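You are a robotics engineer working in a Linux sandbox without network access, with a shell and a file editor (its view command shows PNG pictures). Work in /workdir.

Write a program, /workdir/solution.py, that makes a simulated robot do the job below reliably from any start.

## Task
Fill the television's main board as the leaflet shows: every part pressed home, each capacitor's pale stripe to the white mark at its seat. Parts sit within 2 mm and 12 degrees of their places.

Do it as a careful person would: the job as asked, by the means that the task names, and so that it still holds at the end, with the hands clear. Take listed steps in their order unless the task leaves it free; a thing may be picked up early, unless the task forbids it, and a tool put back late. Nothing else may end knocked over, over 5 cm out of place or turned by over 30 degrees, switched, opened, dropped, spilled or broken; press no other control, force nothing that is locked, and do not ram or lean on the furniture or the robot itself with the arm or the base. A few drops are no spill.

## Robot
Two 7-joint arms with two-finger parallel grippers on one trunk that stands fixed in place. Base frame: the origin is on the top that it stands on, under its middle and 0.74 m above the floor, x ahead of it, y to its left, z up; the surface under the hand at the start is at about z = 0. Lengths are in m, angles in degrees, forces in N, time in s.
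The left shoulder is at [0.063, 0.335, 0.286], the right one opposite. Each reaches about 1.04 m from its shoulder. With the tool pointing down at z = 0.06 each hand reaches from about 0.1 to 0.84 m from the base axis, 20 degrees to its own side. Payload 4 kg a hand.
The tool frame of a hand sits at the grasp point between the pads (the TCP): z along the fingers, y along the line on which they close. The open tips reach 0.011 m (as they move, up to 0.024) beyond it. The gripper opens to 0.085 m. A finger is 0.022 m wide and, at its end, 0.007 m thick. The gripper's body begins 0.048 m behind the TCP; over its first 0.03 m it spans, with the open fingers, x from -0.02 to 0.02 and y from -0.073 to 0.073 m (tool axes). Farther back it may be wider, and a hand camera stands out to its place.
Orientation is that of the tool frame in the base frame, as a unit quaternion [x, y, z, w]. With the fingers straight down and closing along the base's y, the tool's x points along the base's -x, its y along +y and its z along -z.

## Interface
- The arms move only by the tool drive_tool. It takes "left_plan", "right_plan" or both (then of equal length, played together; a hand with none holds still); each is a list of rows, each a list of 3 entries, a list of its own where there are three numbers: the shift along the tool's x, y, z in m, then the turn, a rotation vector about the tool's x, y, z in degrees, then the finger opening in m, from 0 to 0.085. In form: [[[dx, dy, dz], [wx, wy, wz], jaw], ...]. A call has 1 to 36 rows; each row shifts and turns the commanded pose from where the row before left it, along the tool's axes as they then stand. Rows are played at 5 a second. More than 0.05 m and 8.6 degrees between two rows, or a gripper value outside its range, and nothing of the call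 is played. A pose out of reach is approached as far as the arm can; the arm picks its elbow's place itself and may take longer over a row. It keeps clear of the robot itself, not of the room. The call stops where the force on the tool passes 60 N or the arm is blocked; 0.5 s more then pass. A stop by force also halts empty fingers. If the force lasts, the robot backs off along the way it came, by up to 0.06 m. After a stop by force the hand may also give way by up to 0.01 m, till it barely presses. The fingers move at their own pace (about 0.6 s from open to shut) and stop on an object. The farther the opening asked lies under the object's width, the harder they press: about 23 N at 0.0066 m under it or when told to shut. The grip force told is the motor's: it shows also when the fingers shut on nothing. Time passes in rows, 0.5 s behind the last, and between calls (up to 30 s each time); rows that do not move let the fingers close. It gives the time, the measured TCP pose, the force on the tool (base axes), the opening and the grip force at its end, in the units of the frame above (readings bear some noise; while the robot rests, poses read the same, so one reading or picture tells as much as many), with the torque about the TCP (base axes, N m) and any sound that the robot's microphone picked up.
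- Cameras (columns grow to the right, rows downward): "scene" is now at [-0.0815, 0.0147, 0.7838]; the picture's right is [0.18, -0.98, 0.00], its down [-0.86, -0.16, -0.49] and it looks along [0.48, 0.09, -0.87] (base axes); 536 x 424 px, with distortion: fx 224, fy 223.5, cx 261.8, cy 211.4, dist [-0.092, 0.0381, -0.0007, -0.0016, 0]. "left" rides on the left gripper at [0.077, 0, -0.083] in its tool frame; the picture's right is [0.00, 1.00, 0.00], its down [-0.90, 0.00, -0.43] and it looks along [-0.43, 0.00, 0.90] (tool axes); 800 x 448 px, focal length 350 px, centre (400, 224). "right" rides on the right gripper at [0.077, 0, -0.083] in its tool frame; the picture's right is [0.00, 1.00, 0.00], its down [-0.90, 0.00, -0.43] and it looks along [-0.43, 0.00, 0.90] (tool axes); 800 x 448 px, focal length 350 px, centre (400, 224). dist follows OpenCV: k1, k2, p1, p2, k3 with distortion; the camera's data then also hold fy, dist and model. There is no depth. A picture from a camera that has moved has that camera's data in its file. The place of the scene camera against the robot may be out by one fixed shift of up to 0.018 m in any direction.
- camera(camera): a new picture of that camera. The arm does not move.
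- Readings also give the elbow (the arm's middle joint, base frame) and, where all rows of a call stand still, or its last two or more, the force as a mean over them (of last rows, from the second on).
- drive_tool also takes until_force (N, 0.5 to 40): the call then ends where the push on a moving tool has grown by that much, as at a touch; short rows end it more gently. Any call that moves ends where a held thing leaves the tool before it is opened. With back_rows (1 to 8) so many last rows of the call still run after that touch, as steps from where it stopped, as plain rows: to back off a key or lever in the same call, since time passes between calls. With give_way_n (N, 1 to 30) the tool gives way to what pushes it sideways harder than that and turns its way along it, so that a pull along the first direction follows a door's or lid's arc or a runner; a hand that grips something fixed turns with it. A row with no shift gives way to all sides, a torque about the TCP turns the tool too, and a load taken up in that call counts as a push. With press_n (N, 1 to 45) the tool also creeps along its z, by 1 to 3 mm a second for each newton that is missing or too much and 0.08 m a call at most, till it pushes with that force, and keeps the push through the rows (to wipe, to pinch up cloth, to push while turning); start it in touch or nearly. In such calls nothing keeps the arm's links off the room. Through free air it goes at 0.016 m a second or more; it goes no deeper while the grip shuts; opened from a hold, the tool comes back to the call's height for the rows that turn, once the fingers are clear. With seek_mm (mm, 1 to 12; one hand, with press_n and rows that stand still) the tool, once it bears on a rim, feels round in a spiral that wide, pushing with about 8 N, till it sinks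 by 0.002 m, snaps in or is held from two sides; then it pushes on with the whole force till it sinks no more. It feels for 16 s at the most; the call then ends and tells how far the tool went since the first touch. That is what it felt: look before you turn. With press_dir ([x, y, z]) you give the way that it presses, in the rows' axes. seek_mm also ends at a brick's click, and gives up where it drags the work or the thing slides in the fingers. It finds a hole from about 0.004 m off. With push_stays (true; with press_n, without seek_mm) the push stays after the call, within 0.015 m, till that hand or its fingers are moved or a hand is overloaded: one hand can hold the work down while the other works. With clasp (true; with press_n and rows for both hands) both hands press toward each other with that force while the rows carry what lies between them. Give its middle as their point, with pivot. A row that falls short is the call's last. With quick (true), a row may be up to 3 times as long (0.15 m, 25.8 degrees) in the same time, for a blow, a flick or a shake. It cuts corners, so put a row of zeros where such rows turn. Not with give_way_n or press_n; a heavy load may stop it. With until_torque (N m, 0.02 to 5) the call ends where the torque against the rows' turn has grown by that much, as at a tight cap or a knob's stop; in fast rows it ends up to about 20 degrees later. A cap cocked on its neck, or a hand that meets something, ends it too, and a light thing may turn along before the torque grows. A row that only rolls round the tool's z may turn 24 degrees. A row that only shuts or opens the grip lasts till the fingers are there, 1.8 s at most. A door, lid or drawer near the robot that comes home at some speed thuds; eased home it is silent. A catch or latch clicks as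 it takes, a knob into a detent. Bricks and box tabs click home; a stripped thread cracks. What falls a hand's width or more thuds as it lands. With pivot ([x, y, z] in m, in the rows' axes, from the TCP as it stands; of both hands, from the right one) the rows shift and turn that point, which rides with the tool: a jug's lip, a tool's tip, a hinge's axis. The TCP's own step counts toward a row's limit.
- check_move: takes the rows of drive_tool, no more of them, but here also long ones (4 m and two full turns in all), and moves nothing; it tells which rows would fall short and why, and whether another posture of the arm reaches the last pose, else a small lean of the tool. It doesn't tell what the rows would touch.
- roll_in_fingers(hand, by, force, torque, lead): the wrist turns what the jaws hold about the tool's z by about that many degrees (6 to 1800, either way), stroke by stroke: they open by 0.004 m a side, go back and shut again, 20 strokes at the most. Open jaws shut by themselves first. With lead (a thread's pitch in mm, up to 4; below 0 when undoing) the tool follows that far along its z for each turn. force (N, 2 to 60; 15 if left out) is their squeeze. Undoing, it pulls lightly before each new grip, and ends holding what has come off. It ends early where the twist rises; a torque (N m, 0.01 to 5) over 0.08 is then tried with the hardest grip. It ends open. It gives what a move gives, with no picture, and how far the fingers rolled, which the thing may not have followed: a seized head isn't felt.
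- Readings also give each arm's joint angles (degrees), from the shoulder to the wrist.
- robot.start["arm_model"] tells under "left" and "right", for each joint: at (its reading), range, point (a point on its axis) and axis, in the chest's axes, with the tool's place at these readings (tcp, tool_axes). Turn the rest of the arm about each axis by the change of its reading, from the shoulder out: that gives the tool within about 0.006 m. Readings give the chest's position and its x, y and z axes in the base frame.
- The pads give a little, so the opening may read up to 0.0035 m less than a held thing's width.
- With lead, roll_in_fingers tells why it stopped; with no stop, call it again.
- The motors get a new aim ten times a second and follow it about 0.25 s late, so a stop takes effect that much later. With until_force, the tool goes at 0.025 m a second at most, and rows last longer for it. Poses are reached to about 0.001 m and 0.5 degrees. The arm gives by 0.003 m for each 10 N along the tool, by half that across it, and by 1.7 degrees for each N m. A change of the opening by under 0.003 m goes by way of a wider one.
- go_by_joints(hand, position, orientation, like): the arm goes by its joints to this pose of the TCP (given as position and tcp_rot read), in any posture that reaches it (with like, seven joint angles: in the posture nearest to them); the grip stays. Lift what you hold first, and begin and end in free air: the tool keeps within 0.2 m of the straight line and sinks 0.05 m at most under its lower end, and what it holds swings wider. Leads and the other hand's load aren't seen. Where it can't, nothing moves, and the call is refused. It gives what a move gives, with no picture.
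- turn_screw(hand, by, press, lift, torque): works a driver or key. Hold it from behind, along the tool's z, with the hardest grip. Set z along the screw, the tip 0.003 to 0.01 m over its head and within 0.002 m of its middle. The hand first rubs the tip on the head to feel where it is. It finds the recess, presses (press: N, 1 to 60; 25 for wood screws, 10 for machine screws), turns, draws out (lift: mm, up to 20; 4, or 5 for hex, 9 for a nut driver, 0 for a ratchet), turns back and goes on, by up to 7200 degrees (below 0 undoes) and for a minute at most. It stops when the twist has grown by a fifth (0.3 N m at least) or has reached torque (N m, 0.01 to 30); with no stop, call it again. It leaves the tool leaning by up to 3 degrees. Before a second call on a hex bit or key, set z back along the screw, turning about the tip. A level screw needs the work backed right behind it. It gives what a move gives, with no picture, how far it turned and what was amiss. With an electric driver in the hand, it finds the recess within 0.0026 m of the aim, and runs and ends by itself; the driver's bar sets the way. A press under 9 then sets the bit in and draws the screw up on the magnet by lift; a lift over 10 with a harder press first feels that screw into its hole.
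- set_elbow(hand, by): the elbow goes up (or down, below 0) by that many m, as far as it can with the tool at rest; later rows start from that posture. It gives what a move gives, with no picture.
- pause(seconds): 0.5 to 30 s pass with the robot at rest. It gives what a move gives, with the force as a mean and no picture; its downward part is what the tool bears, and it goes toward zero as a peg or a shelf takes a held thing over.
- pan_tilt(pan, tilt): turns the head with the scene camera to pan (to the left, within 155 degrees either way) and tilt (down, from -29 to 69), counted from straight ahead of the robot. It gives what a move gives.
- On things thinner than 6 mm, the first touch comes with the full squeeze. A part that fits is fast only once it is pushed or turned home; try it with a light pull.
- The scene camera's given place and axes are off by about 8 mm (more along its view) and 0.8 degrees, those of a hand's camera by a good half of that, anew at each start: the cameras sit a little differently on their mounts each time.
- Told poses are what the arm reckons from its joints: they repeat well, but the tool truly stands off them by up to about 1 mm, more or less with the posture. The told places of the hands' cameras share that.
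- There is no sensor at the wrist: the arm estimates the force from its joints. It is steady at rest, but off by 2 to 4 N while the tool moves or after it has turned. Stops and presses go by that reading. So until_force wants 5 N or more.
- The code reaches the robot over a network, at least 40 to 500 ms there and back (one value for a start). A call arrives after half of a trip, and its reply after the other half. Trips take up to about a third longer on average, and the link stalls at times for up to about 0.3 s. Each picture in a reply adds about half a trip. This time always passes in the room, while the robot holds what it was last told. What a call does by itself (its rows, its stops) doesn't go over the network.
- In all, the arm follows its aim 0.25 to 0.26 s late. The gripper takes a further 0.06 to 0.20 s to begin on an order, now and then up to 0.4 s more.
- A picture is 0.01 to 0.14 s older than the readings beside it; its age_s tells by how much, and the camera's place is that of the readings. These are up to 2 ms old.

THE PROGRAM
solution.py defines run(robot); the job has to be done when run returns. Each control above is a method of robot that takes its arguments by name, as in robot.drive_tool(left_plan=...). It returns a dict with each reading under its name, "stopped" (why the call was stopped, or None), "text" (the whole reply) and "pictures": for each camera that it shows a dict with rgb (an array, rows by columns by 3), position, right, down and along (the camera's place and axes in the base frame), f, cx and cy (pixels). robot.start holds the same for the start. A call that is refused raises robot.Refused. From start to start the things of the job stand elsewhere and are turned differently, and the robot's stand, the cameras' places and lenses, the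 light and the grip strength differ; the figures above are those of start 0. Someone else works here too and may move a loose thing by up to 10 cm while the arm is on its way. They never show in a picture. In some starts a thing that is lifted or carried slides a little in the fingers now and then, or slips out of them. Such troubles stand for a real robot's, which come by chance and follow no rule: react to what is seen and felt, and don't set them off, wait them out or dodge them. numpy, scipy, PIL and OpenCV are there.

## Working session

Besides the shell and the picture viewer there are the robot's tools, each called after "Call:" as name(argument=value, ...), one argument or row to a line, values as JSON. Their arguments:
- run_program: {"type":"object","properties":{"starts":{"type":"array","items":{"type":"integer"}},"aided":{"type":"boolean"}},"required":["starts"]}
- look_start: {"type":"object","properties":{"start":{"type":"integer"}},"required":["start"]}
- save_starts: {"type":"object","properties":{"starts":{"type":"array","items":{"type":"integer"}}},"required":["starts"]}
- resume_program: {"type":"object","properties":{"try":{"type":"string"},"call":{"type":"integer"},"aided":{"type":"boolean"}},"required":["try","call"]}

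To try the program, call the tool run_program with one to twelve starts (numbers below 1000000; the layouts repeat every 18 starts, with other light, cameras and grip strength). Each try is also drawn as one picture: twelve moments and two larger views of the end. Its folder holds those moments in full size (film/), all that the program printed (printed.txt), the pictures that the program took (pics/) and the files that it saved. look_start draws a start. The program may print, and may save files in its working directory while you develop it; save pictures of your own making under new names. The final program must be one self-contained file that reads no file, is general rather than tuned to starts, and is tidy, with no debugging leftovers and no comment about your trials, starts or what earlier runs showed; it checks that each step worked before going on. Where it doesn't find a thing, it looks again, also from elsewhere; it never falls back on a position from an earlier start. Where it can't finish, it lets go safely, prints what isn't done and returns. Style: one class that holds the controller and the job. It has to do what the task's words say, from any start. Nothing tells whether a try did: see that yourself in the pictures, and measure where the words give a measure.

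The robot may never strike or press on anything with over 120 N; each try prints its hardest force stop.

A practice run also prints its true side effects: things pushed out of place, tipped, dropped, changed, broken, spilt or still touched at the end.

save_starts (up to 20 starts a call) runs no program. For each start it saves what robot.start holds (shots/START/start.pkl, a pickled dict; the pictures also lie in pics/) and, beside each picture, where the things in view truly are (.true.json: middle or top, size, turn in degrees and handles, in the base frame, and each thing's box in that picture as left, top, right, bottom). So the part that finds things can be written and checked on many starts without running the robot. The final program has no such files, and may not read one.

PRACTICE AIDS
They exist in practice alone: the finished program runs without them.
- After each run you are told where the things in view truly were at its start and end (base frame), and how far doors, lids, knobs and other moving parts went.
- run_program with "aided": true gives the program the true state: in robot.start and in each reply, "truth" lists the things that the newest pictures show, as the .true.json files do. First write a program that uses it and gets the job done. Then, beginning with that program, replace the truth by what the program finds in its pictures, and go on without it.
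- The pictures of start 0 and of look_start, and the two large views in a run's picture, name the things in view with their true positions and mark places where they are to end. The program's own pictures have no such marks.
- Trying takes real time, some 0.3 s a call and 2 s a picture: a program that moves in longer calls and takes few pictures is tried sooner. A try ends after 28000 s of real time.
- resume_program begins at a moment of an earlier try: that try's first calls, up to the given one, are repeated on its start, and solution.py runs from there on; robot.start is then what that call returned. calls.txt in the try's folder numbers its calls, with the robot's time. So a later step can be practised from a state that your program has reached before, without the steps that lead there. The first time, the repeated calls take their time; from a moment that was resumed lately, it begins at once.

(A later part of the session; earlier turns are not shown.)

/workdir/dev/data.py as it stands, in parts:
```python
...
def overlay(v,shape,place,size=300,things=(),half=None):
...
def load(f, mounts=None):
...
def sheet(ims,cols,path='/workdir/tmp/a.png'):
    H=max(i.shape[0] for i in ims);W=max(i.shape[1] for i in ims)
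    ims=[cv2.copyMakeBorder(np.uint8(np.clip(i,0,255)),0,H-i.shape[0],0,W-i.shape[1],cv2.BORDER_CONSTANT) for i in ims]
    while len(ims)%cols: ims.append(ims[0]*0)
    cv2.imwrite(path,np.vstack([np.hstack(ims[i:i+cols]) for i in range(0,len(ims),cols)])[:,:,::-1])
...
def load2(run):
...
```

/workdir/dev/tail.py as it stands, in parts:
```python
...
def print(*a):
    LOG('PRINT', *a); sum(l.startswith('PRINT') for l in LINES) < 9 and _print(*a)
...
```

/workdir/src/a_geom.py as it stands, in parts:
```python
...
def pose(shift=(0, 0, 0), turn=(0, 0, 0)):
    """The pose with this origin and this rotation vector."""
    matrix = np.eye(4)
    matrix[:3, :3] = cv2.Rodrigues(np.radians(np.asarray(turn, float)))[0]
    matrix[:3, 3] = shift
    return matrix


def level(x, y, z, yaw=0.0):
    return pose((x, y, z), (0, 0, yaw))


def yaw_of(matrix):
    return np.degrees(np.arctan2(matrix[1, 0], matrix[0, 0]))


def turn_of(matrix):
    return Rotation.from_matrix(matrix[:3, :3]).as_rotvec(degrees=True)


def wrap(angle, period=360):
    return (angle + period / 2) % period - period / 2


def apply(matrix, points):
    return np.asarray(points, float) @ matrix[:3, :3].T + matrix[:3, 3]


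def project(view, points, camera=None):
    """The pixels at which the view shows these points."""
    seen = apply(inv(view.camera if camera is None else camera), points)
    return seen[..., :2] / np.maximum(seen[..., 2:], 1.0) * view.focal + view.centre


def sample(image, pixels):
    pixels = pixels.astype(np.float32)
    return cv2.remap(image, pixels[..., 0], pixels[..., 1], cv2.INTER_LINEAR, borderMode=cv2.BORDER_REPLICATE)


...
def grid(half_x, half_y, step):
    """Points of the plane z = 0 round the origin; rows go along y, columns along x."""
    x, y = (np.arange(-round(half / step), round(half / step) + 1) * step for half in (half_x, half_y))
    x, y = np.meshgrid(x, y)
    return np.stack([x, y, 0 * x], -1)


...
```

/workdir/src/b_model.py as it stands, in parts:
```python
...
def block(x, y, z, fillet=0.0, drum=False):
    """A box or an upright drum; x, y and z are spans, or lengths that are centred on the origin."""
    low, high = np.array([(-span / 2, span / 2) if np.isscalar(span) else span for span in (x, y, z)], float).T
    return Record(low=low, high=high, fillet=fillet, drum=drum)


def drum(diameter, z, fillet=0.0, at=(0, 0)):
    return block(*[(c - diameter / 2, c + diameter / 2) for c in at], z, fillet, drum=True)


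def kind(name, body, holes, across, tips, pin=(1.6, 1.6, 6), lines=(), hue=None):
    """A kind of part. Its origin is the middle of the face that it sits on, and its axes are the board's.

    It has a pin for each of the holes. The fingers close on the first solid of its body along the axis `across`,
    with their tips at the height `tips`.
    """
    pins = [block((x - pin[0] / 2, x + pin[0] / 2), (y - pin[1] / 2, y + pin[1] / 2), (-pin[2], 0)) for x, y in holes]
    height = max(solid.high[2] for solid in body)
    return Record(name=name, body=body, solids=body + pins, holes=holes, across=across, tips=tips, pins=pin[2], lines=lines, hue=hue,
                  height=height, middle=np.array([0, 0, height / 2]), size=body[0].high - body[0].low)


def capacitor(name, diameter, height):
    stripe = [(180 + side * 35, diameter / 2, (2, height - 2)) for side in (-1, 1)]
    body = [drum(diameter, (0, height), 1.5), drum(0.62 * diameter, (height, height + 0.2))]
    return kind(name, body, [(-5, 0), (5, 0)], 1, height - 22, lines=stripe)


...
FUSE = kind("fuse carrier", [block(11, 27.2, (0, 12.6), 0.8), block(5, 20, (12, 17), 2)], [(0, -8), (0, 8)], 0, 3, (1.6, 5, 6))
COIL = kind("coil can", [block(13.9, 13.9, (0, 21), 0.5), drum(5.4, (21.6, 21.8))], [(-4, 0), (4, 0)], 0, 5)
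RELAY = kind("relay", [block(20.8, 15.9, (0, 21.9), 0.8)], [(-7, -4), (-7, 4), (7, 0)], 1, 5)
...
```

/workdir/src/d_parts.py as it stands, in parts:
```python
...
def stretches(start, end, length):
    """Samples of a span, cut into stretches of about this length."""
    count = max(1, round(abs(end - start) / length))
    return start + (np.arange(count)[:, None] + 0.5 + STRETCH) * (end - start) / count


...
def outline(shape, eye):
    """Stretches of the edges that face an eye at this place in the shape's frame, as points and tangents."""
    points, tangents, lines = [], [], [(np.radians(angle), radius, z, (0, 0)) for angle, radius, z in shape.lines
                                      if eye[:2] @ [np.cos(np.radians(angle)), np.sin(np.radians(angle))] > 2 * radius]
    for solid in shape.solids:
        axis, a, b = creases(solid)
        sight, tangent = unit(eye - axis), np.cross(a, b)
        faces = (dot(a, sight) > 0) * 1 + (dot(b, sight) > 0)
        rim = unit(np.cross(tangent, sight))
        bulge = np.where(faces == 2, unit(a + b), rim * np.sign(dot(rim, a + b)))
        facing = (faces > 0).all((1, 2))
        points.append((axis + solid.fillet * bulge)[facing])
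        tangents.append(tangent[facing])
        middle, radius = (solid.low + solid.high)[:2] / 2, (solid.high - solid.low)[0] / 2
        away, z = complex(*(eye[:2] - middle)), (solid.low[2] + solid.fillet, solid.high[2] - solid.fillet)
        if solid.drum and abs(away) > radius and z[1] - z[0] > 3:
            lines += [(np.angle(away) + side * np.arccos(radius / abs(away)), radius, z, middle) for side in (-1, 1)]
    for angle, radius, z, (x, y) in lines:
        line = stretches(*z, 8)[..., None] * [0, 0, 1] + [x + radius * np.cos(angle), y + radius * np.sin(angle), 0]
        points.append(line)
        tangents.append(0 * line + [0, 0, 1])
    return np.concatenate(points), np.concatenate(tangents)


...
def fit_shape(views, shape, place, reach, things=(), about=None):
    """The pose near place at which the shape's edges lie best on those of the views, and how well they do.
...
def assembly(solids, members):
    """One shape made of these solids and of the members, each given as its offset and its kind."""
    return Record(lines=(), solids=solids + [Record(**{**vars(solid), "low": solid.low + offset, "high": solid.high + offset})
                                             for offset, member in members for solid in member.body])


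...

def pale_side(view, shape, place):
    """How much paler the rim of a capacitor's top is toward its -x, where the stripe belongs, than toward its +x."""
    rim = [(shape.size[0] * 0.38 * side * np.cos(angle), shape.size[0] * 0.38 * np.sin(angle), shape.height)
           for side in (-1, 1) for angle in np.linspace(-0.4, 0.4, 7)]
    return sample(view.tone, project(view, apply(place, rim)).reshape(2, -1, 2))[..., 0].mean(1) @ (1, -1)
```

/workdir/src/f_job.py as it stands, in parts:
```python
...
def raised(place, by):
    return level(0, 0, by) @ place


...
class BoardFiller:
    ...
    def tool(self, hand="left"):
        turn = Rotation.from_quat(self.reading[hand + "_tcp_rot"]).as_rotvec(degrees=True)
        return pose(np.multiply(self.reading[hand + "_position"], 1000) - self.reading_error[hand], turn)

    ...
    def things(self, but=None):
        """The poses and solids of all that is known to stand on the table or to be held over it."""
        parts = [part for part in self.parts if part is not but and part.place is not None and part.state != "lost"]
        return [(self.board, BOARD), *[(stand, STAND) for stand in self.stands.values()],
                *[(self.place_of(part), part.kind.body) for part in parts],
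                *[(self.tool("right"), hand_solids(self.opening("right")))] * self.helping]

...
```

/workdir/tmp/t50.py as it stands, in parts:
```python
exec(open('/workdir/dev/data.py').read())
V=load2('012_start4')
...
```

View /workdir/tmp/a.png

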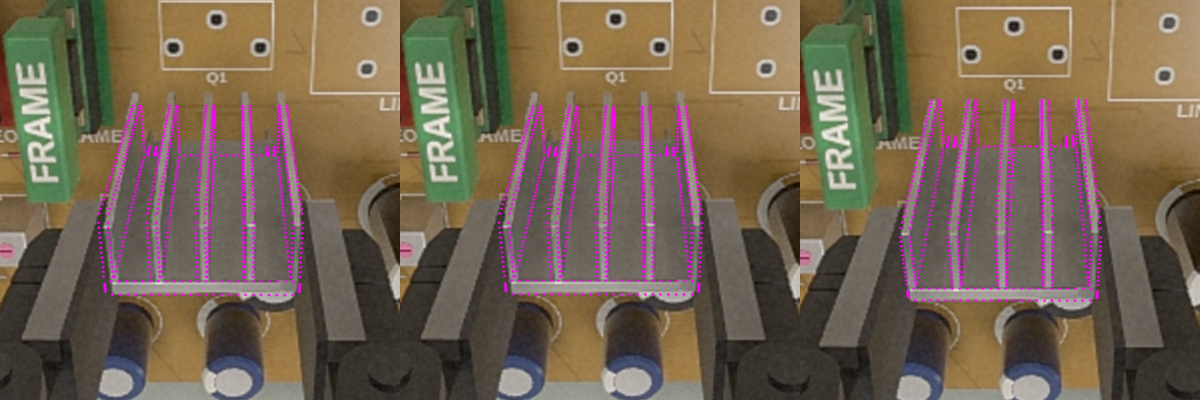

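```bash
cd /workdir && python3 - <<'E'
import re
s=open('src/d_parts.py').read()
i=s.index('def pale_side')
s=s[:i]+'''def pale_turn(views, shape, place):
    """By how much the pale sector on a capacitor's top is turned away from its -x, where the stripe belongs."""
    turns, window = np.arange(-180, 180), np.arange(-50, 51)
    ring = -np.outer(shape.size[0] * np.array([0.35, 0.375, 0.4]), np.exp(1j * np.radians(turns)))
    ring = apply(place, np.stack([ring.real, ring.imag, np.full(ring.shape, shape.height)], -1))
    light = np.mean([sample(view.tone, project(view, ring))[..., 0] for view in views], (0, 1))
    sectors = light[(turns[:, None] + window + 180) % 360]
    best = np.argmax(sectors @ np.where(abs(window) < 35, 1 / 69, -1 / 32))
    pale = sectors[best] > (np.median(sectors[best][20:-20]) + np.median(light)) / 2
    return turns[best] + window @ pale / max(pale.sum(), 1)
'''
s=s.replace('''    points, tangents, lines = [], [], [(np.radians(angle), radius, z, (0, 0)) for angle, radius, z in shape.lines
                                      if eye[:2] @ [np.cos(np.radians(angle)), np.sin(np.radians(angle))] > 2 * radius]
    for solid in shape.solids:''','''    points, tangents = [], []
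    for solid in shape.solids:''')
s=s.replace('''            lines += [(np.angle(away) + side * np.arccos(radius / abs(away)), radius, z, middle) for side in (-1, 1)]
    for angle, radius, z, (x, y) in lines:
        line = stretches(*z, 8)[..., None] * [0, 0, 1] + [x + radius * np.cos(angle), y + radius * np.sin(angle), 0]
        points.append(line)
        tangents.append(0 * line + [0, 0, 1])
''','''            for angle in np.angle(away) + np.array([-1, 1]) * np.arccos(radius / abs(away)):
                points.append(stretches(*z, 8)[..., None] * [0, 0, 1] + [*middle + radius * np.array([np.cos(angle), np.sin(angle)]), 0])
                tangents.append(0 * points[-1] + [0, 0, 1])
''')
s=s.replace('''    return Record(lines=(), solids=solids + [Record(**{**vars(solid), "low": solid.low + offset, "high": solid.high + offset})
                                             for offset, member in members for solid in member.body])''','''    return Record(solids=solids + [Record(**{**vars(solid), "low": solid.low + offset, "high": solid.high + offset})
                                   for offset, member in members for solid in member.body])''')
open('src/d_parts.py','w').write(s)
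s=open('src/b_model.py').read()
s=s.replace(', lines=(), hue=None)',', hue=None)').replace(' lines=lines, hue=hue,',' hue=hue, striped=body[0].drum,')
s=s.replace('''    stripe = [(180 + side * 35, diameter / 2, (2, height - 2)) for side in (-1, 1)]
''','').replace(', lines=stripe)',')')
open('src/b_model.py','w').write(s)
E
cat > tmp/t51.py <<'E'
exec(open('/workdir/dev/data.py').read())
import collections
R=collections.defaultdict(list);S=collections.defaultdict(list)
for f in sorted(glob.glob('/workdir/runs/01[012]*/shots.pkl')):
    run=f.split('/')[3];V=load2(run)
    for i,v in enumerate(V):
        j=v.job
        if j.held and not V[i-1].job.held:
            K=j.held.kind;h0=j.hold;place=v.tool@h0
            tr=[(apply(inv(place), np.array(t['centre']) * 1000) - (0, 0, (K.height - K.pins) / 2),t) for t in v.truth if t['name']==K.name]
            tr=min(tr,key=lambda a:norm(a[0]),default=None)
            about = place @ level(0, 0, 0, np.degrees(np.arctan2(-h0[1, 0], h0[1, 1])))
            row=[]
            for reach in ((0,1,16,0,0,0),(5,1,16,0,12,0)):
                fo,q=fit_shape([v],K,place,reach,about=about)
                d=inv(about) @ fo @ inv(place) @ about
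                row+=[d[0,3],d[1,3],d[2,3],turn_of(d)[1],q]
                if K.striped and not reach[0]:
                    S['hand'].append(wrap(pale_turn([v],K,fo)+yaw_of(fo)-tr[1]['yaw']))
                    u=V[i-1];p=u.job.parts[[p is j.held for p in j.parts].index(True)]
                    pl,q=fit_shape([u],K,p.place,(5,5,0,0,0,5),u.job.things(p))
                    t=min(u.truth,key=lambda t:norm(np.array(t['centre'][:2])*1000-pl[:2,3]))
                    S['stand'].append(wrap(pale_turn([u],K,pl)+yaw_of(pl)-t['yaw']));S['q'].append(q)
            R[K.name.split(' ',1)[-1] if K.hue else K.name].append((run,i,row,tr and tr[0]))
    b=V[6].job.board
    for p in V[6].job.parts:
        if p.kind.striped: S['mark'].append(pale_turn([Record(**{**vars(u),'tone':u.tone,'camera':u.told@V[6].job.mount_error}) for u in V if u.job.board is not None and not u.job.mount_error[0,3]][-4:],p.kind,raised(b@p.seat,-p.kind.height)))
pickle.dump((R,S),open('tmp/r51.pkl','wb'))
for k in S: print(k,len(S[k]),np.mean(S[k]),np.std(S[k]),np.min(S[k]),np.max(S[k]))
for k,L in R.items():
    A=np.array([r[2] for r in L]);print(k,len(L),'med',np.median(A,0)[1:],'sd',A.std(0)[[2,5,7,8]],'gain',np.percentile(A[:,9]-A[:,4],[50,90,100]))
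    for r in L:
        if abs(r[2][2])>2: print('    ',r[0],r[1],np.array(r[2])[2:],r[3])
E
time python3 tmp/t51.py
```

```text
hand 72 -0.623165280146651 0.5730187833364383 -2.211273426004425 0.7255318102475599
stand 72 -0.40853255891451606 0.4287200657087452 -1.2417616868953303 0.6323826777156398
q 72 0.6143571 0.027491972 0.54190874 0.6742404
mark 80 2.0375 17.99353616580132 -17.0 73.0
fuse carrier 38 med [ 0.08 -0.81  0.    0.49 -0.4   0.01 -3.35  4.43  0.52] sd [3.21 1.46 2.87 6.22] gain [0.01 0.07 0.2 ]
     010_start0 6 [-7.98  0.    0.43 -2.46 -0.09 -1.49  4.22  0.44] [ 0.74  2.16 -1.42]
     010_start0 10 [-2.03  0.    0.45  1.49  0.34 -2.53 -2.94  0.47] [-0.18  2.4  -1.21]
     010_start1 6 [-6.14  0.    0.48 -0.79 -0.18 -4.98 11.45  0.54] [ 0.19 -0.25 -0.62]
     010_start11 10 [-7.12 -0.    0.46 -0.23  0.02 -7.2  11.4   0.52] [ 1.74 -0.34 -0.19]
     010_start12 6 [-6.24  0.    0.57 -1.36 -0.   -5.17 10.38  0.65] [-0.38  1.35 -0.83]
     010_start3 6 [-6.42  0.    0.44 -0.93  0.06 -5.26 10.63  0.5 ] [ 1.16  0.63 -0.45]
     010_start4 6 [-6.08  0.    0.45  0.73 -0.56 -7.09  9.3   0.5 ] [ 0.82 -0.83 -0.27]
     010_start7 6 [-5.95  0.    0.51 -0.7  -0.19 -5.34  9.94  0.54] [-0.77  0.81 -0.7 ]
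     011_start14 6 [-5.92 -0.    0.49 -0.71  0.15 -5.34 10.07  0.52] [-0.8   0.66 -0.64]
     011_start17 7 [-5.65 -0.    0.49 -0.87 -0.05 -5.09 10.8   0.57] [ 0.14 -0.29 -0.41]
     011_start17 14 [-6.05  0.    0.5  -0.54 -0.2  -2.72  5.17  0.55] [ 1.04 -0.02 -0.5 ]
     011_start6 11 [-6.06  0.    0.4  -2.98 -0.11 -2.78 12.13  0.54] [ 0.63 -0.06  0.09]
     012_start4 11 [-5.79 -0.    0.43 -0.63 -0.06 -3.93  4.64  0.44] [ 0.8  -0.53  0.38]
     012_start9 11 [-11.59   0.     0.36   1.52   0.05  -7.71  10.89   0.56] [ 1.02 -0.47 -0.65]
coil can 38 med [ 0.03  0.29  0.    0.61  3.16 -0.05 -1.82 -2.78  0.65] sd [0.34 1.   1.69 4.49] gain [0.03 0.07 0.09]
relay 18 med [-0.07 -0.32 -0.    0.64  0.9  -0.01 -1.65  0.25  0.65] sd [0.86 0.68 0.57 4.09] gain [0.01 0.04 0.16]
     011_start30 30 [ 2.89 -0.    0.52  2.69  0.01 -2.29  2.09  0.68] [1.62 0.07 0.49]
delay line 19 med [ 0.2  -0.    0.    0.61 -1.12  0.16  1.02  1.19  0.62] sd [0.69 0.64 0.95 0.65] gain [0.01 0.03 0.04]
     012_start9 27 [-2.84  0.    0.68 -0.67  0.04 -2.4   1.86  0.68] [-0.04 -0.47 -2.97]
short capacitor 37 med [ 0.04 -0.07  0.    0.6   0.59  0.   -1.38  1.62  0.64] sd [0.29 0.54 0.41 0.51] gain [0.04 0.05 0.09]
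signal card 69 med [-0.11 -0.14 -0.    0.61  0.13 -0.05 -0.71  1.19  0.61] sd [1.24 0.78 1.97 0.77] gain [0.   0.02 0.03]
     010_start11 59 [2.22 0.   0.58 0.38 0.11 0.08 0.73 0.58] [ 0.91 -0.54  0.48]
     011_start30 46 [ 4.4  -0.    0.62  2.4  -0.39 -1.66  0.44  0.63] [-0.21 -2.04  0.48]
     011_start30 58 [ 3.   -0.    0.64  1.14 -0.38 -0.93  0.73  0.65] [ 0.15 -0.76  0.39]
     012_start1 51 [-7.64 -0.    0.54 -0.26 -0.04 -7.85  2.05  0.55] [-0.67 -0.31 -6.59]
tall capacitor 35 med [ 0.06 -0.25  0.    0.62  0.04  0.04 -0.99  1.2   0.66] sd [0.37 0.38 0.31 0.22] gain [0.04 0.07 0.08]
heat sink 14 med [ 0.01 -0.2   0.    0.58 -0.05  0.   -0.46  0.67  0.59] sd [4.24 1.17 3.57 3.05] gain [0.   0.03 0.08]
     010_start12 88 [13.69  0.    0.19  1.5  -0.03  7.28 -6.38  0.22] None
     012_start4 63 [ -7.99   0.     0.46  -2.38  -0.27 -11.34   7.22   0.54] None
tuner can 12 med [-0.02 -0.3  -0.    0.51  0.01 -0.01  0.2  -0.4   0.53] sd [0.41 0.4  0.84 0.59] gain [0.01 0.02 0.03]
line transformer 12 med [-0.09 -0.01 -0.    0.56  0.47 -0.08 -0.77  0.3   0.56] sd [0.34 0.31 0.42 0.4 ] gain [0.01 0.02 0.04]
real	0m26.676s
user	0m34.390s
sys	0m1.429s
```

```bash
cd /workdir && cat > tmp/t50.py <<'E'
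exec(open('/workdir/dev/data.py').read())
ims=[]
for run,i in (('010_start12',6),('011_start17',7),('012_start9',11),('012_start9',15)):
    v=load2(run)[i];j=v.job
    ims.append(overlay(v,j.held.kind,v.tool@j.hold,400,half=60))
sheet(ims,4)
E
python3 tmp/t50.py
```

```text
(no output)
```

View /workdir/tmp/a.png

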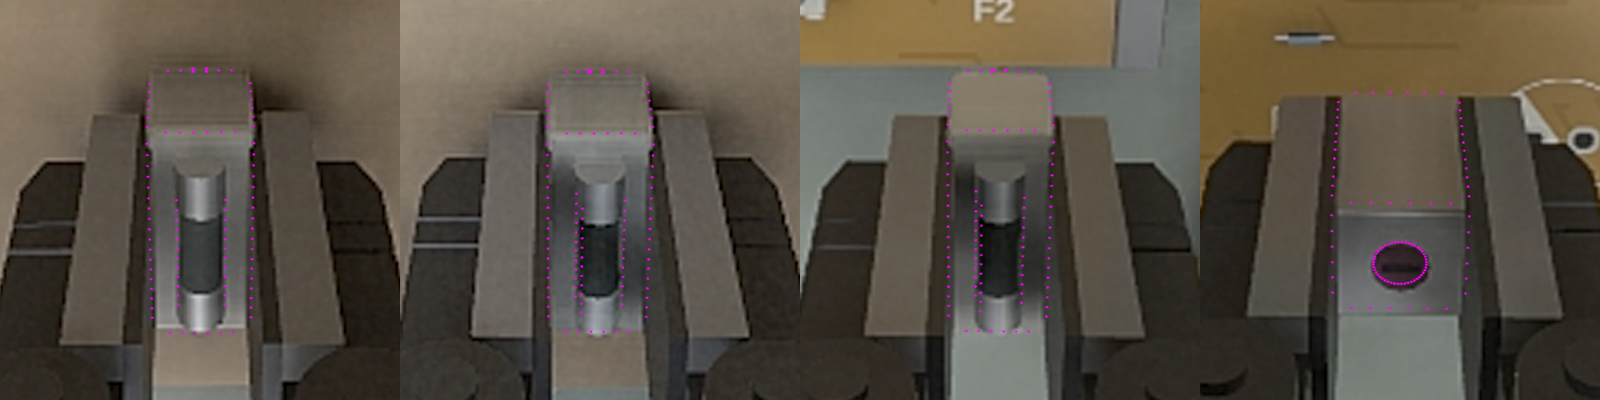

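```bash
cd /workdir && cat > tmp/t52.py <<'E'
exec(open('/workdir/dev/data.py').read())
import collections
name=sys.argv[1]
MK={'fuse':(FUSE,lambda p:kind("fuse carrier", [block(11, p[0], (0, p[1]), 0.8), block(p[2], p[3], (12, p[4]), 1.2), block(p[2]-.6,p[5],(p[6]-.2,p[6]))], [(0, -8), (0, 8)], 0, 3, (1.6, 5, 6)),[27.2,12.6,5.2,20,17,9,17]),
'coil':(COIL,lambda p:kind("coil can", [block(p[0], p[0], (0, p[1]), 0.5), drum(p[2], (p[3]-.2, p[3]))], [(-4, 0), (4, 0)], 0, 5),[13.9,21.8,5.4,22.6]),
'relay':(RELAY,lambda p:kind("relay", [block(p[0], 15.9, (0, p[1]), p[2])], [(-7, -4), (-7, 4), (7, 0)], 1, 5),[20.8,21.9,.8])}
K0,mk,p=MK[name];D=[]
def rec(v): return Record(**{**vars(v),'tone':v.tone,'rgb':v.rgb8})
for f in sorted(glob.glob('/workdir/runs/01[012]*/shots.pkl')):
    V=load2(f.split('/')[3])
    for i,v in enumerate(V):
        j=v.job
        if j.held and not V[i-1].job.held and j.held.kind is K0:
            u=V[i-1];P=u.job.parts[[q is j.held for q in j.parts].index(True)]
            D.append((rec(u),P.place,u.job.things(P),rec(v),j.hold,j.held.place))
D=D[::2] if len(D)>25 else D
def ev(p,full=False):
    K=mk(p);out=[]
    for u,pl,th,v,h0,was in D:
        f,q1=fit_shape([u],K,was,(1.5,1.5,0,0,0,0),th[:3])
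        place=v.tool@h0@inv(was)@f
        about = place @ level(0, 0, 0, np.degrees(np.arctan2(-h0[1, 0], h0[1, 1])))
        row=[q1]
        for reach in ((0,1,16 if full else 2,0,0,0),(5,1,16,0,12,0))[:1+full]:
            fo,q=fit_shape([v],K,place,reach,about=about);d=inv(about) @ fo @ inv(place) @ about
            row+=[q,d[0,3],d[2,3],turn_of(d)[1]]
        out.append(row)
    out=np.array(out)
    return out if full else out[:,:2].mean()-.01*(np.median(out[:,3])+.3)**2
p=np.array(p,float);best=ev(p);A=ev(p,True);print(p,best,np.median(A,0),A.std(0))
for step in (.8,.4,.4,.2):
    for i in range(len(p)):
        for sg in (1,-1):
            ok=False
            while True:
                q=p.copy();q[i]+=sg*step;e=ev(q)
                if e>best+1e-4: best,p,ok=e,q,True
                else: break
            if ok: break
A=ev(p,True);print(name,p,best,np.median(A,0),A.std(0),np.sort(A[:,3]),sep='\n')
E
export OMP_NUM_THREADS=1; (python3 tmp/t52.py fuse > tmp/o1.txt 2>&1 &  (python3 tmp/t52.py coil; python3 tmp/t52.py relay) > tmp/o2.txt 2>&1; wait); cat tmp/o1.txt tmp/o2.txt
```

```text
[27.2 12.6  5.2 20.  17.   9.  17. ] 0.5473115377555478 [ 0.59  0.51  0.   -0.71  0.    0.54  1.32 -1.37 -2.85] [0.03 0.04 0.   1.27 0.   0.05 0.66 0.76 1.41]
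fuse
[27.2 13.6  5.  20.8 17.6  9.2 17. ]
0.5716026065775545
[ 0.62  0.5   0.   -0.82  0.    0.52 -0.72 -5.22  6.1 ]
[0.03 0.06 0.   3.17 0.   0.05 1.29 2.46 6.58]
[-8.02 -7.25 -6.76 -6.69 -6.69 -6.68 -6.27 -5.76 -0.9  -0.82 -0.75 -0.63 -0.49 -0.47 -0.42 -0.3   0.    0.01  0.1 ]
[13.9 21.8  5.4 22.6] 0.6056624912163993 [ 0.61  0.6   0.   -0.07 -0.    0.64  3.29 -2.62 -3.2 ] [0.02 0.03 0.   0.36 0.   0.03 1.14 1.47 2.87]
coil
[13.5 21.8  5.8 22.2]
0.6493432309424001
[ 0.61  0.69  0.   -0.13 -0.    0.7   1.58 -1.09 -2.17]
[0.02 0.02 0.   0.35 0.   0.02 0.98 0.78 1.43]
[-0.75 -0.71 -0.49 -0.46 -0.42 -0.32 -0.3  -0.27 -0.14 -0.13 -0.01  0.01  0.02  0.09  0.19  0.2   0.34  0.34  0.54]
[20.8 21.9  0.8] 0.6701416612369887 [ 0.71  0.64 -0.   -0.45  0.    0.65  0.83 -1.63  0.64] [0.02 0.03 0.   0.59 0.   0.05 0.77 0.53 4.78]
relay
[21.2 21.1  0.8]
0.6780665978015956
[ 0.71  0.65  0.   -0.32  0.    0.65  0.23 -0.84  0.61]
[0.02 0.02 0.   0.61 0.   0.02 0.51 0.38 1.09]
[-1.11 -0.96 -0.57 -0.53 -0.44 -0.43 -0.39 -0.36 -0.35 -0.28 -0.28 -0.16 -0.03  0.01  0.03  0.11  0.64  1.75]
```

```bash
cd /workdir && python3 - <<'E'
s=open('tmp/t52.py').read()
s=s[:s.index('p=np.array(p,float)')]+'''
for p in ([27.2,12.6,5.2,20,17,9,17],[27.2,12.6,5,20.4,17.6,9.2,17.6],[27.2,12.2,5,20.4,17.6,9.2,17.6],[27.2,13,5,20,17.8,9.6,17.8]):
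    A=ev(p,True);print(p,np.median(A,0),A.std(0),np.sort(A[:,3]))
'''
s=s.replace("D=D[::2] if len(D)>25 else D","")
open('tmp/t53.py','w').write(s)
E
python3 tmp/t53.py fuse
```

```text
[27.2, 12.6, 5.2, 20, 17, 9, 17] [ 0.6   0.49  0.   -0.57  0.    0.52  1.32 -1.49 -2.43] [0.03 0.04 0.   1.65 0.   0.05 1.16 1.41 3.75] [-5.66 -5.64 -5.56 -5.54 -1.99 -1.58 -1.34 -1.18 -1.16 -1.09 -1.06 -0.94 -0.87 -0.86 -0.85 -0.72 -0.71 -0.65 -0.62 -0.52 -0.5  -0.46 -0.45 -0.39 -0.27 -0.26 -0.26 -0.25 -0.24 -0.16 -0.15 -0.09 -0.06
 -0.03  0.03  0.27  0.54  0.95]
[27.2, 12.6, 5, 20.4, 17.6, 9.2, 17.6] [ 0.6   0.5   0.   -1.3   0.    0.52  1.59 -2.17 -2.34] [0.03 0.04 0.   1.05 0.   0.04 1.52 1.41 3.28] [-6.13 -4.85 -2.3  -2.2  -1.92 -1.78 -1.7  -1.69 -1.59 -1.55 -1.49 -1.49 -1.42 -1.4  -1.4  -1.37 -1.31 -1.31 -1.3  -1.29 -1.16 -1.16 -1.12 -1.11 -1.1  -1.03 -1.03 -1.01 -0.98 -0.94 -0.94 -0.85 -0.84
 -0.76 -0.73 -0.71 -0.65 -0.07]
[27.2, 12.2, 5, 20.4, 17.6, 9.2, 17.6] [ 0.6   0.5   0.   -1.34  0.    0.51  1.23 -1.83 -2.74] [0.03 0.04 0.   0.92 0.   0.04 1.27 1.21 1.94] [-6.38 -2.52 -2.36 -2.01 -1.99 -1.89 -1.82 -1.81 -1.7  -1.63 -1.62 -1.58 -1.56 -1.48 -1.47 -1.44 -1.4  -1.38 -1.35 -1.32 -1.28 -1.28 -1.27 -1.22 -1.22 -1.18 -1.18 -1.16 -1.15 -1.06 -1.05 -1.   -0.94
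 -0.84 -0.79 -0.77 -0.74 -0.22]
[27.2, 13, 5, 20, 17.8, 9.6, 17.8] [ 0.6   0.51  0.   -1.35  0.    0.53  1.89 -2.52 -0.89] [0.03 0.04 0.   0.86 0.   0.04 1.47 1.45 1.8 ] [-6.08 -2.46 -2.34 -2.04 -1.98 -1.94 -1.88 -1.78 -1.66 -1.63 -1.59 -1.53 -1.5  -1.45 -1.43 -1.41 -1.39 -1.37 -1.35 -1.34 -1.34 -1.31 -1.29 -1.27 -1.25 -1.25 -1.22 -1.2  -1.1  -1.   -1.   -0.97 -0.96
 -0.96 -0.92 -0.8  -0.76 -0.43]
```

```bash
cd /workdir && python3 - <<'E'
import json,glob,pickle,numpy as np
for s in range(18):
    T={}
    for f in glob.glob(f'shots/{s}/**/*.true.json',recursive=True):
        d=json.load(open(f)); d=d if isinstance(d,list) else d.get('things',d)
        for t in d: T[t['name']]=t
    L,B=T.get('leaflet'),T.get('main board')
    if L and B:
        a=np.radians(B['yaw']);d=np.subtract(L['centre'],B['centre'])*1000
        print(s,np.round([d[0]*np.cos(a)+d[1]*np.sin(a),-d[0]*np.sin(a)+d[1]*np.cos(a)]),L['yaw']-B['yaw'],{k:v for k,v in L.items() if k in('size','tilt','centre')})
print([j['range'] for j in pickle.load(open('shots/0/start.pkl','rb'))['arm_model']['left']['joints']])
E
```

```text
Traceback (most recent call last):
  File "<stdin>", line 11, in <module>
KeyError: 'joints'
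```

```bash
cd /workdir && python3 - <<'E'
import json,glob,pickle,numpy as np
m=pickle.load(open('shots/0/start.pkl','rb'))['arm_model']['left']
print(str(m)[:300]); 
import re;print(re.findall(r"'range': ([^}]*?\]|None)",str(m)))
exec(open('/workdir/dev/data.py').read())
ims=[]
for f in sorted(glob.glob('/workdir/runs/01[012]*/shots.pkl')):
    run=f.split('/')[3];V=load2(run)
    L=[t for v in V for t in v.truth if t['name']=='leaflet']
    B=V[6].job.board
    if L: print(run,apply(inv(B),np.array(L[0]['centre'])*1000),L[0]['yaw']-yaw_of(B),L[0]['size'],L[0]['tilt'])
    v=[v for v in V if v.job.printed is not None and v.job.mount_error[0,3]][0]
    ims.append(sample(v.rgb,project(v,apply(B,grid(300,100,2)+(0,170,-19))))[::-1])
sheet(ims,5)
E
```

```text
{'at': [29.41, 23.6, 63.6, 98.91, -22.15, 71.54, -140.38], 'range': [[-175.0, 175.0], [-126.0, 126.0], [-175.0, 175.0], [2.0, 145.0], [-175.0, 175.0], [-117.0, 117.0], [-175.0, 175.0]], 'point': [[0.06, 0.33, -0.1283], [0.0626, 0.3347, 0.0], [0.1391, 0.2989, 0.1928], [0.2157, 0.2525, 0.3833], [0.371
['[[-175.0, 175.0]']Traceback (most recent call last):
  File "<stdin>", line 12, in <module>
IndexError: list index out of range
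```

View /workdir/tmp/a.png

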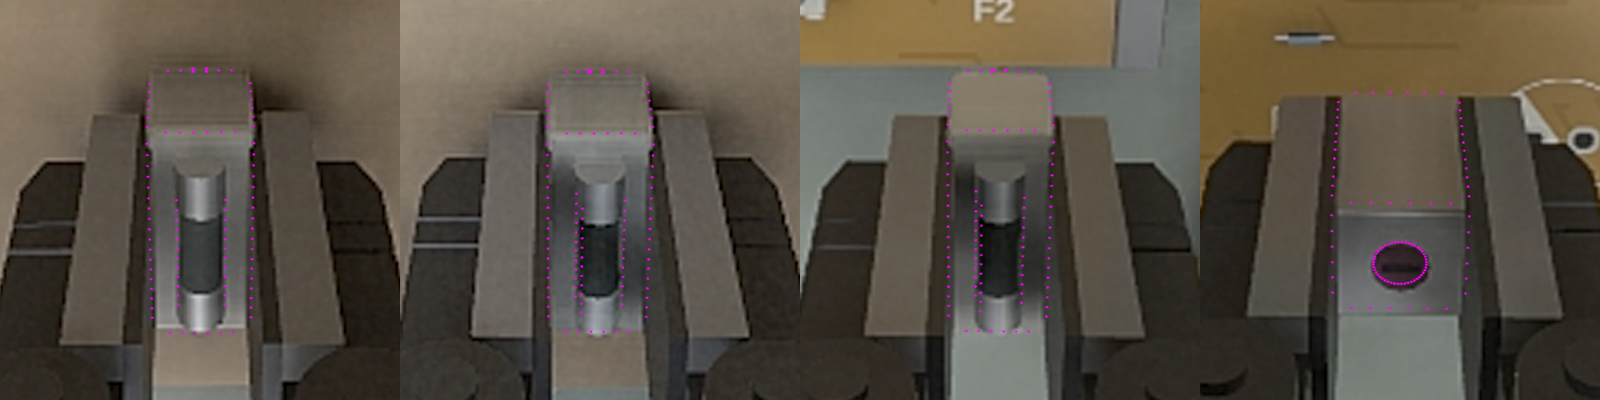

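```bash
cd /workdir && cat > tmp/t54.py <<'E'
exec(open('/workdir/dev/data.py').read())
def find_easel(view, board):
    """The pose of the leaflet's lower edge: the line behind the board beyond which the table's plane looks most paler."""
    turns, gaps = np.arange(-20, 21), np.arange(105, 330, 2)
    lines = [[apply(level(*board[:2, 3], 0, yaw_of(board) + turn), grid(150, 0, 5)[0] + (0, gap, 0)) for gap in gaps] for turn in turns]
    light = np.array([sample(view.tone, project(view, one))[..., 0] for one in lines])
    rise = np.median(light[:, 2:] - light[:, :-2], -1)
    turn, gap = np.unravel_index(rise.argmax(), rise.shape)
    print(turns[turn],gaps[gap],rise.max(),end=' | ')
    return level(*board[:2, 3], 0, yaw_of(board) + turns[turn]) @ pose((0, gaps[gap], 0))
ims=[]
for f in sorted(glob.glob('/workdir/runs/01[012]*/shots.pkl')):
    run=f.split('/')[3];V=load2(run)
    L=[t for v in V for t in v.truth if t['name']=='leaflet']
    v=[v for v in V if v.job.mount_error[0,3]]
    if not v: continue
    v=v[0];B=v.job.board
    E=find_easel(v,B)
    if L: print(run,apply(inv(E),np.array(L[0]['centre'])*1000),L[0]['yaw']-yaw_of(E),L[0]['size'],L[0]['tilt'])
    im=sample(v.rgb,project(v,apply(E,grid(300,80,2))))[::-1].copy();im[40,::4]=(255,0,255);ims.append(im)
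sheet(ims,5)
E
python3 tmp/t54.py; grep -rh -o '{[^{]*"leaflet"[^}]*}' shots start0 2>/dev/null | head -3
```

```text
8 203 0.37249422 | 0 201 0.27414894 | 2 173 0.48680878 | -6 161 0.22584915 | -1 135 0.4986186 | -11 149 0.35392094 | 9 177 0.17429686 | 3 121 0.37631798 | -10 177 0.3426695 | 2 123 0.37696218 | -1 197 0.35593128 | 2 141 0.2352953 | 1 131 0.29518986 | 3 167 0.41272163 | 0 167 0.3380518 | 6 183 0.38058615 | 0 201 0.26835012 | 3 121 0.3627286 | -6 135 0.3129568 | 
```

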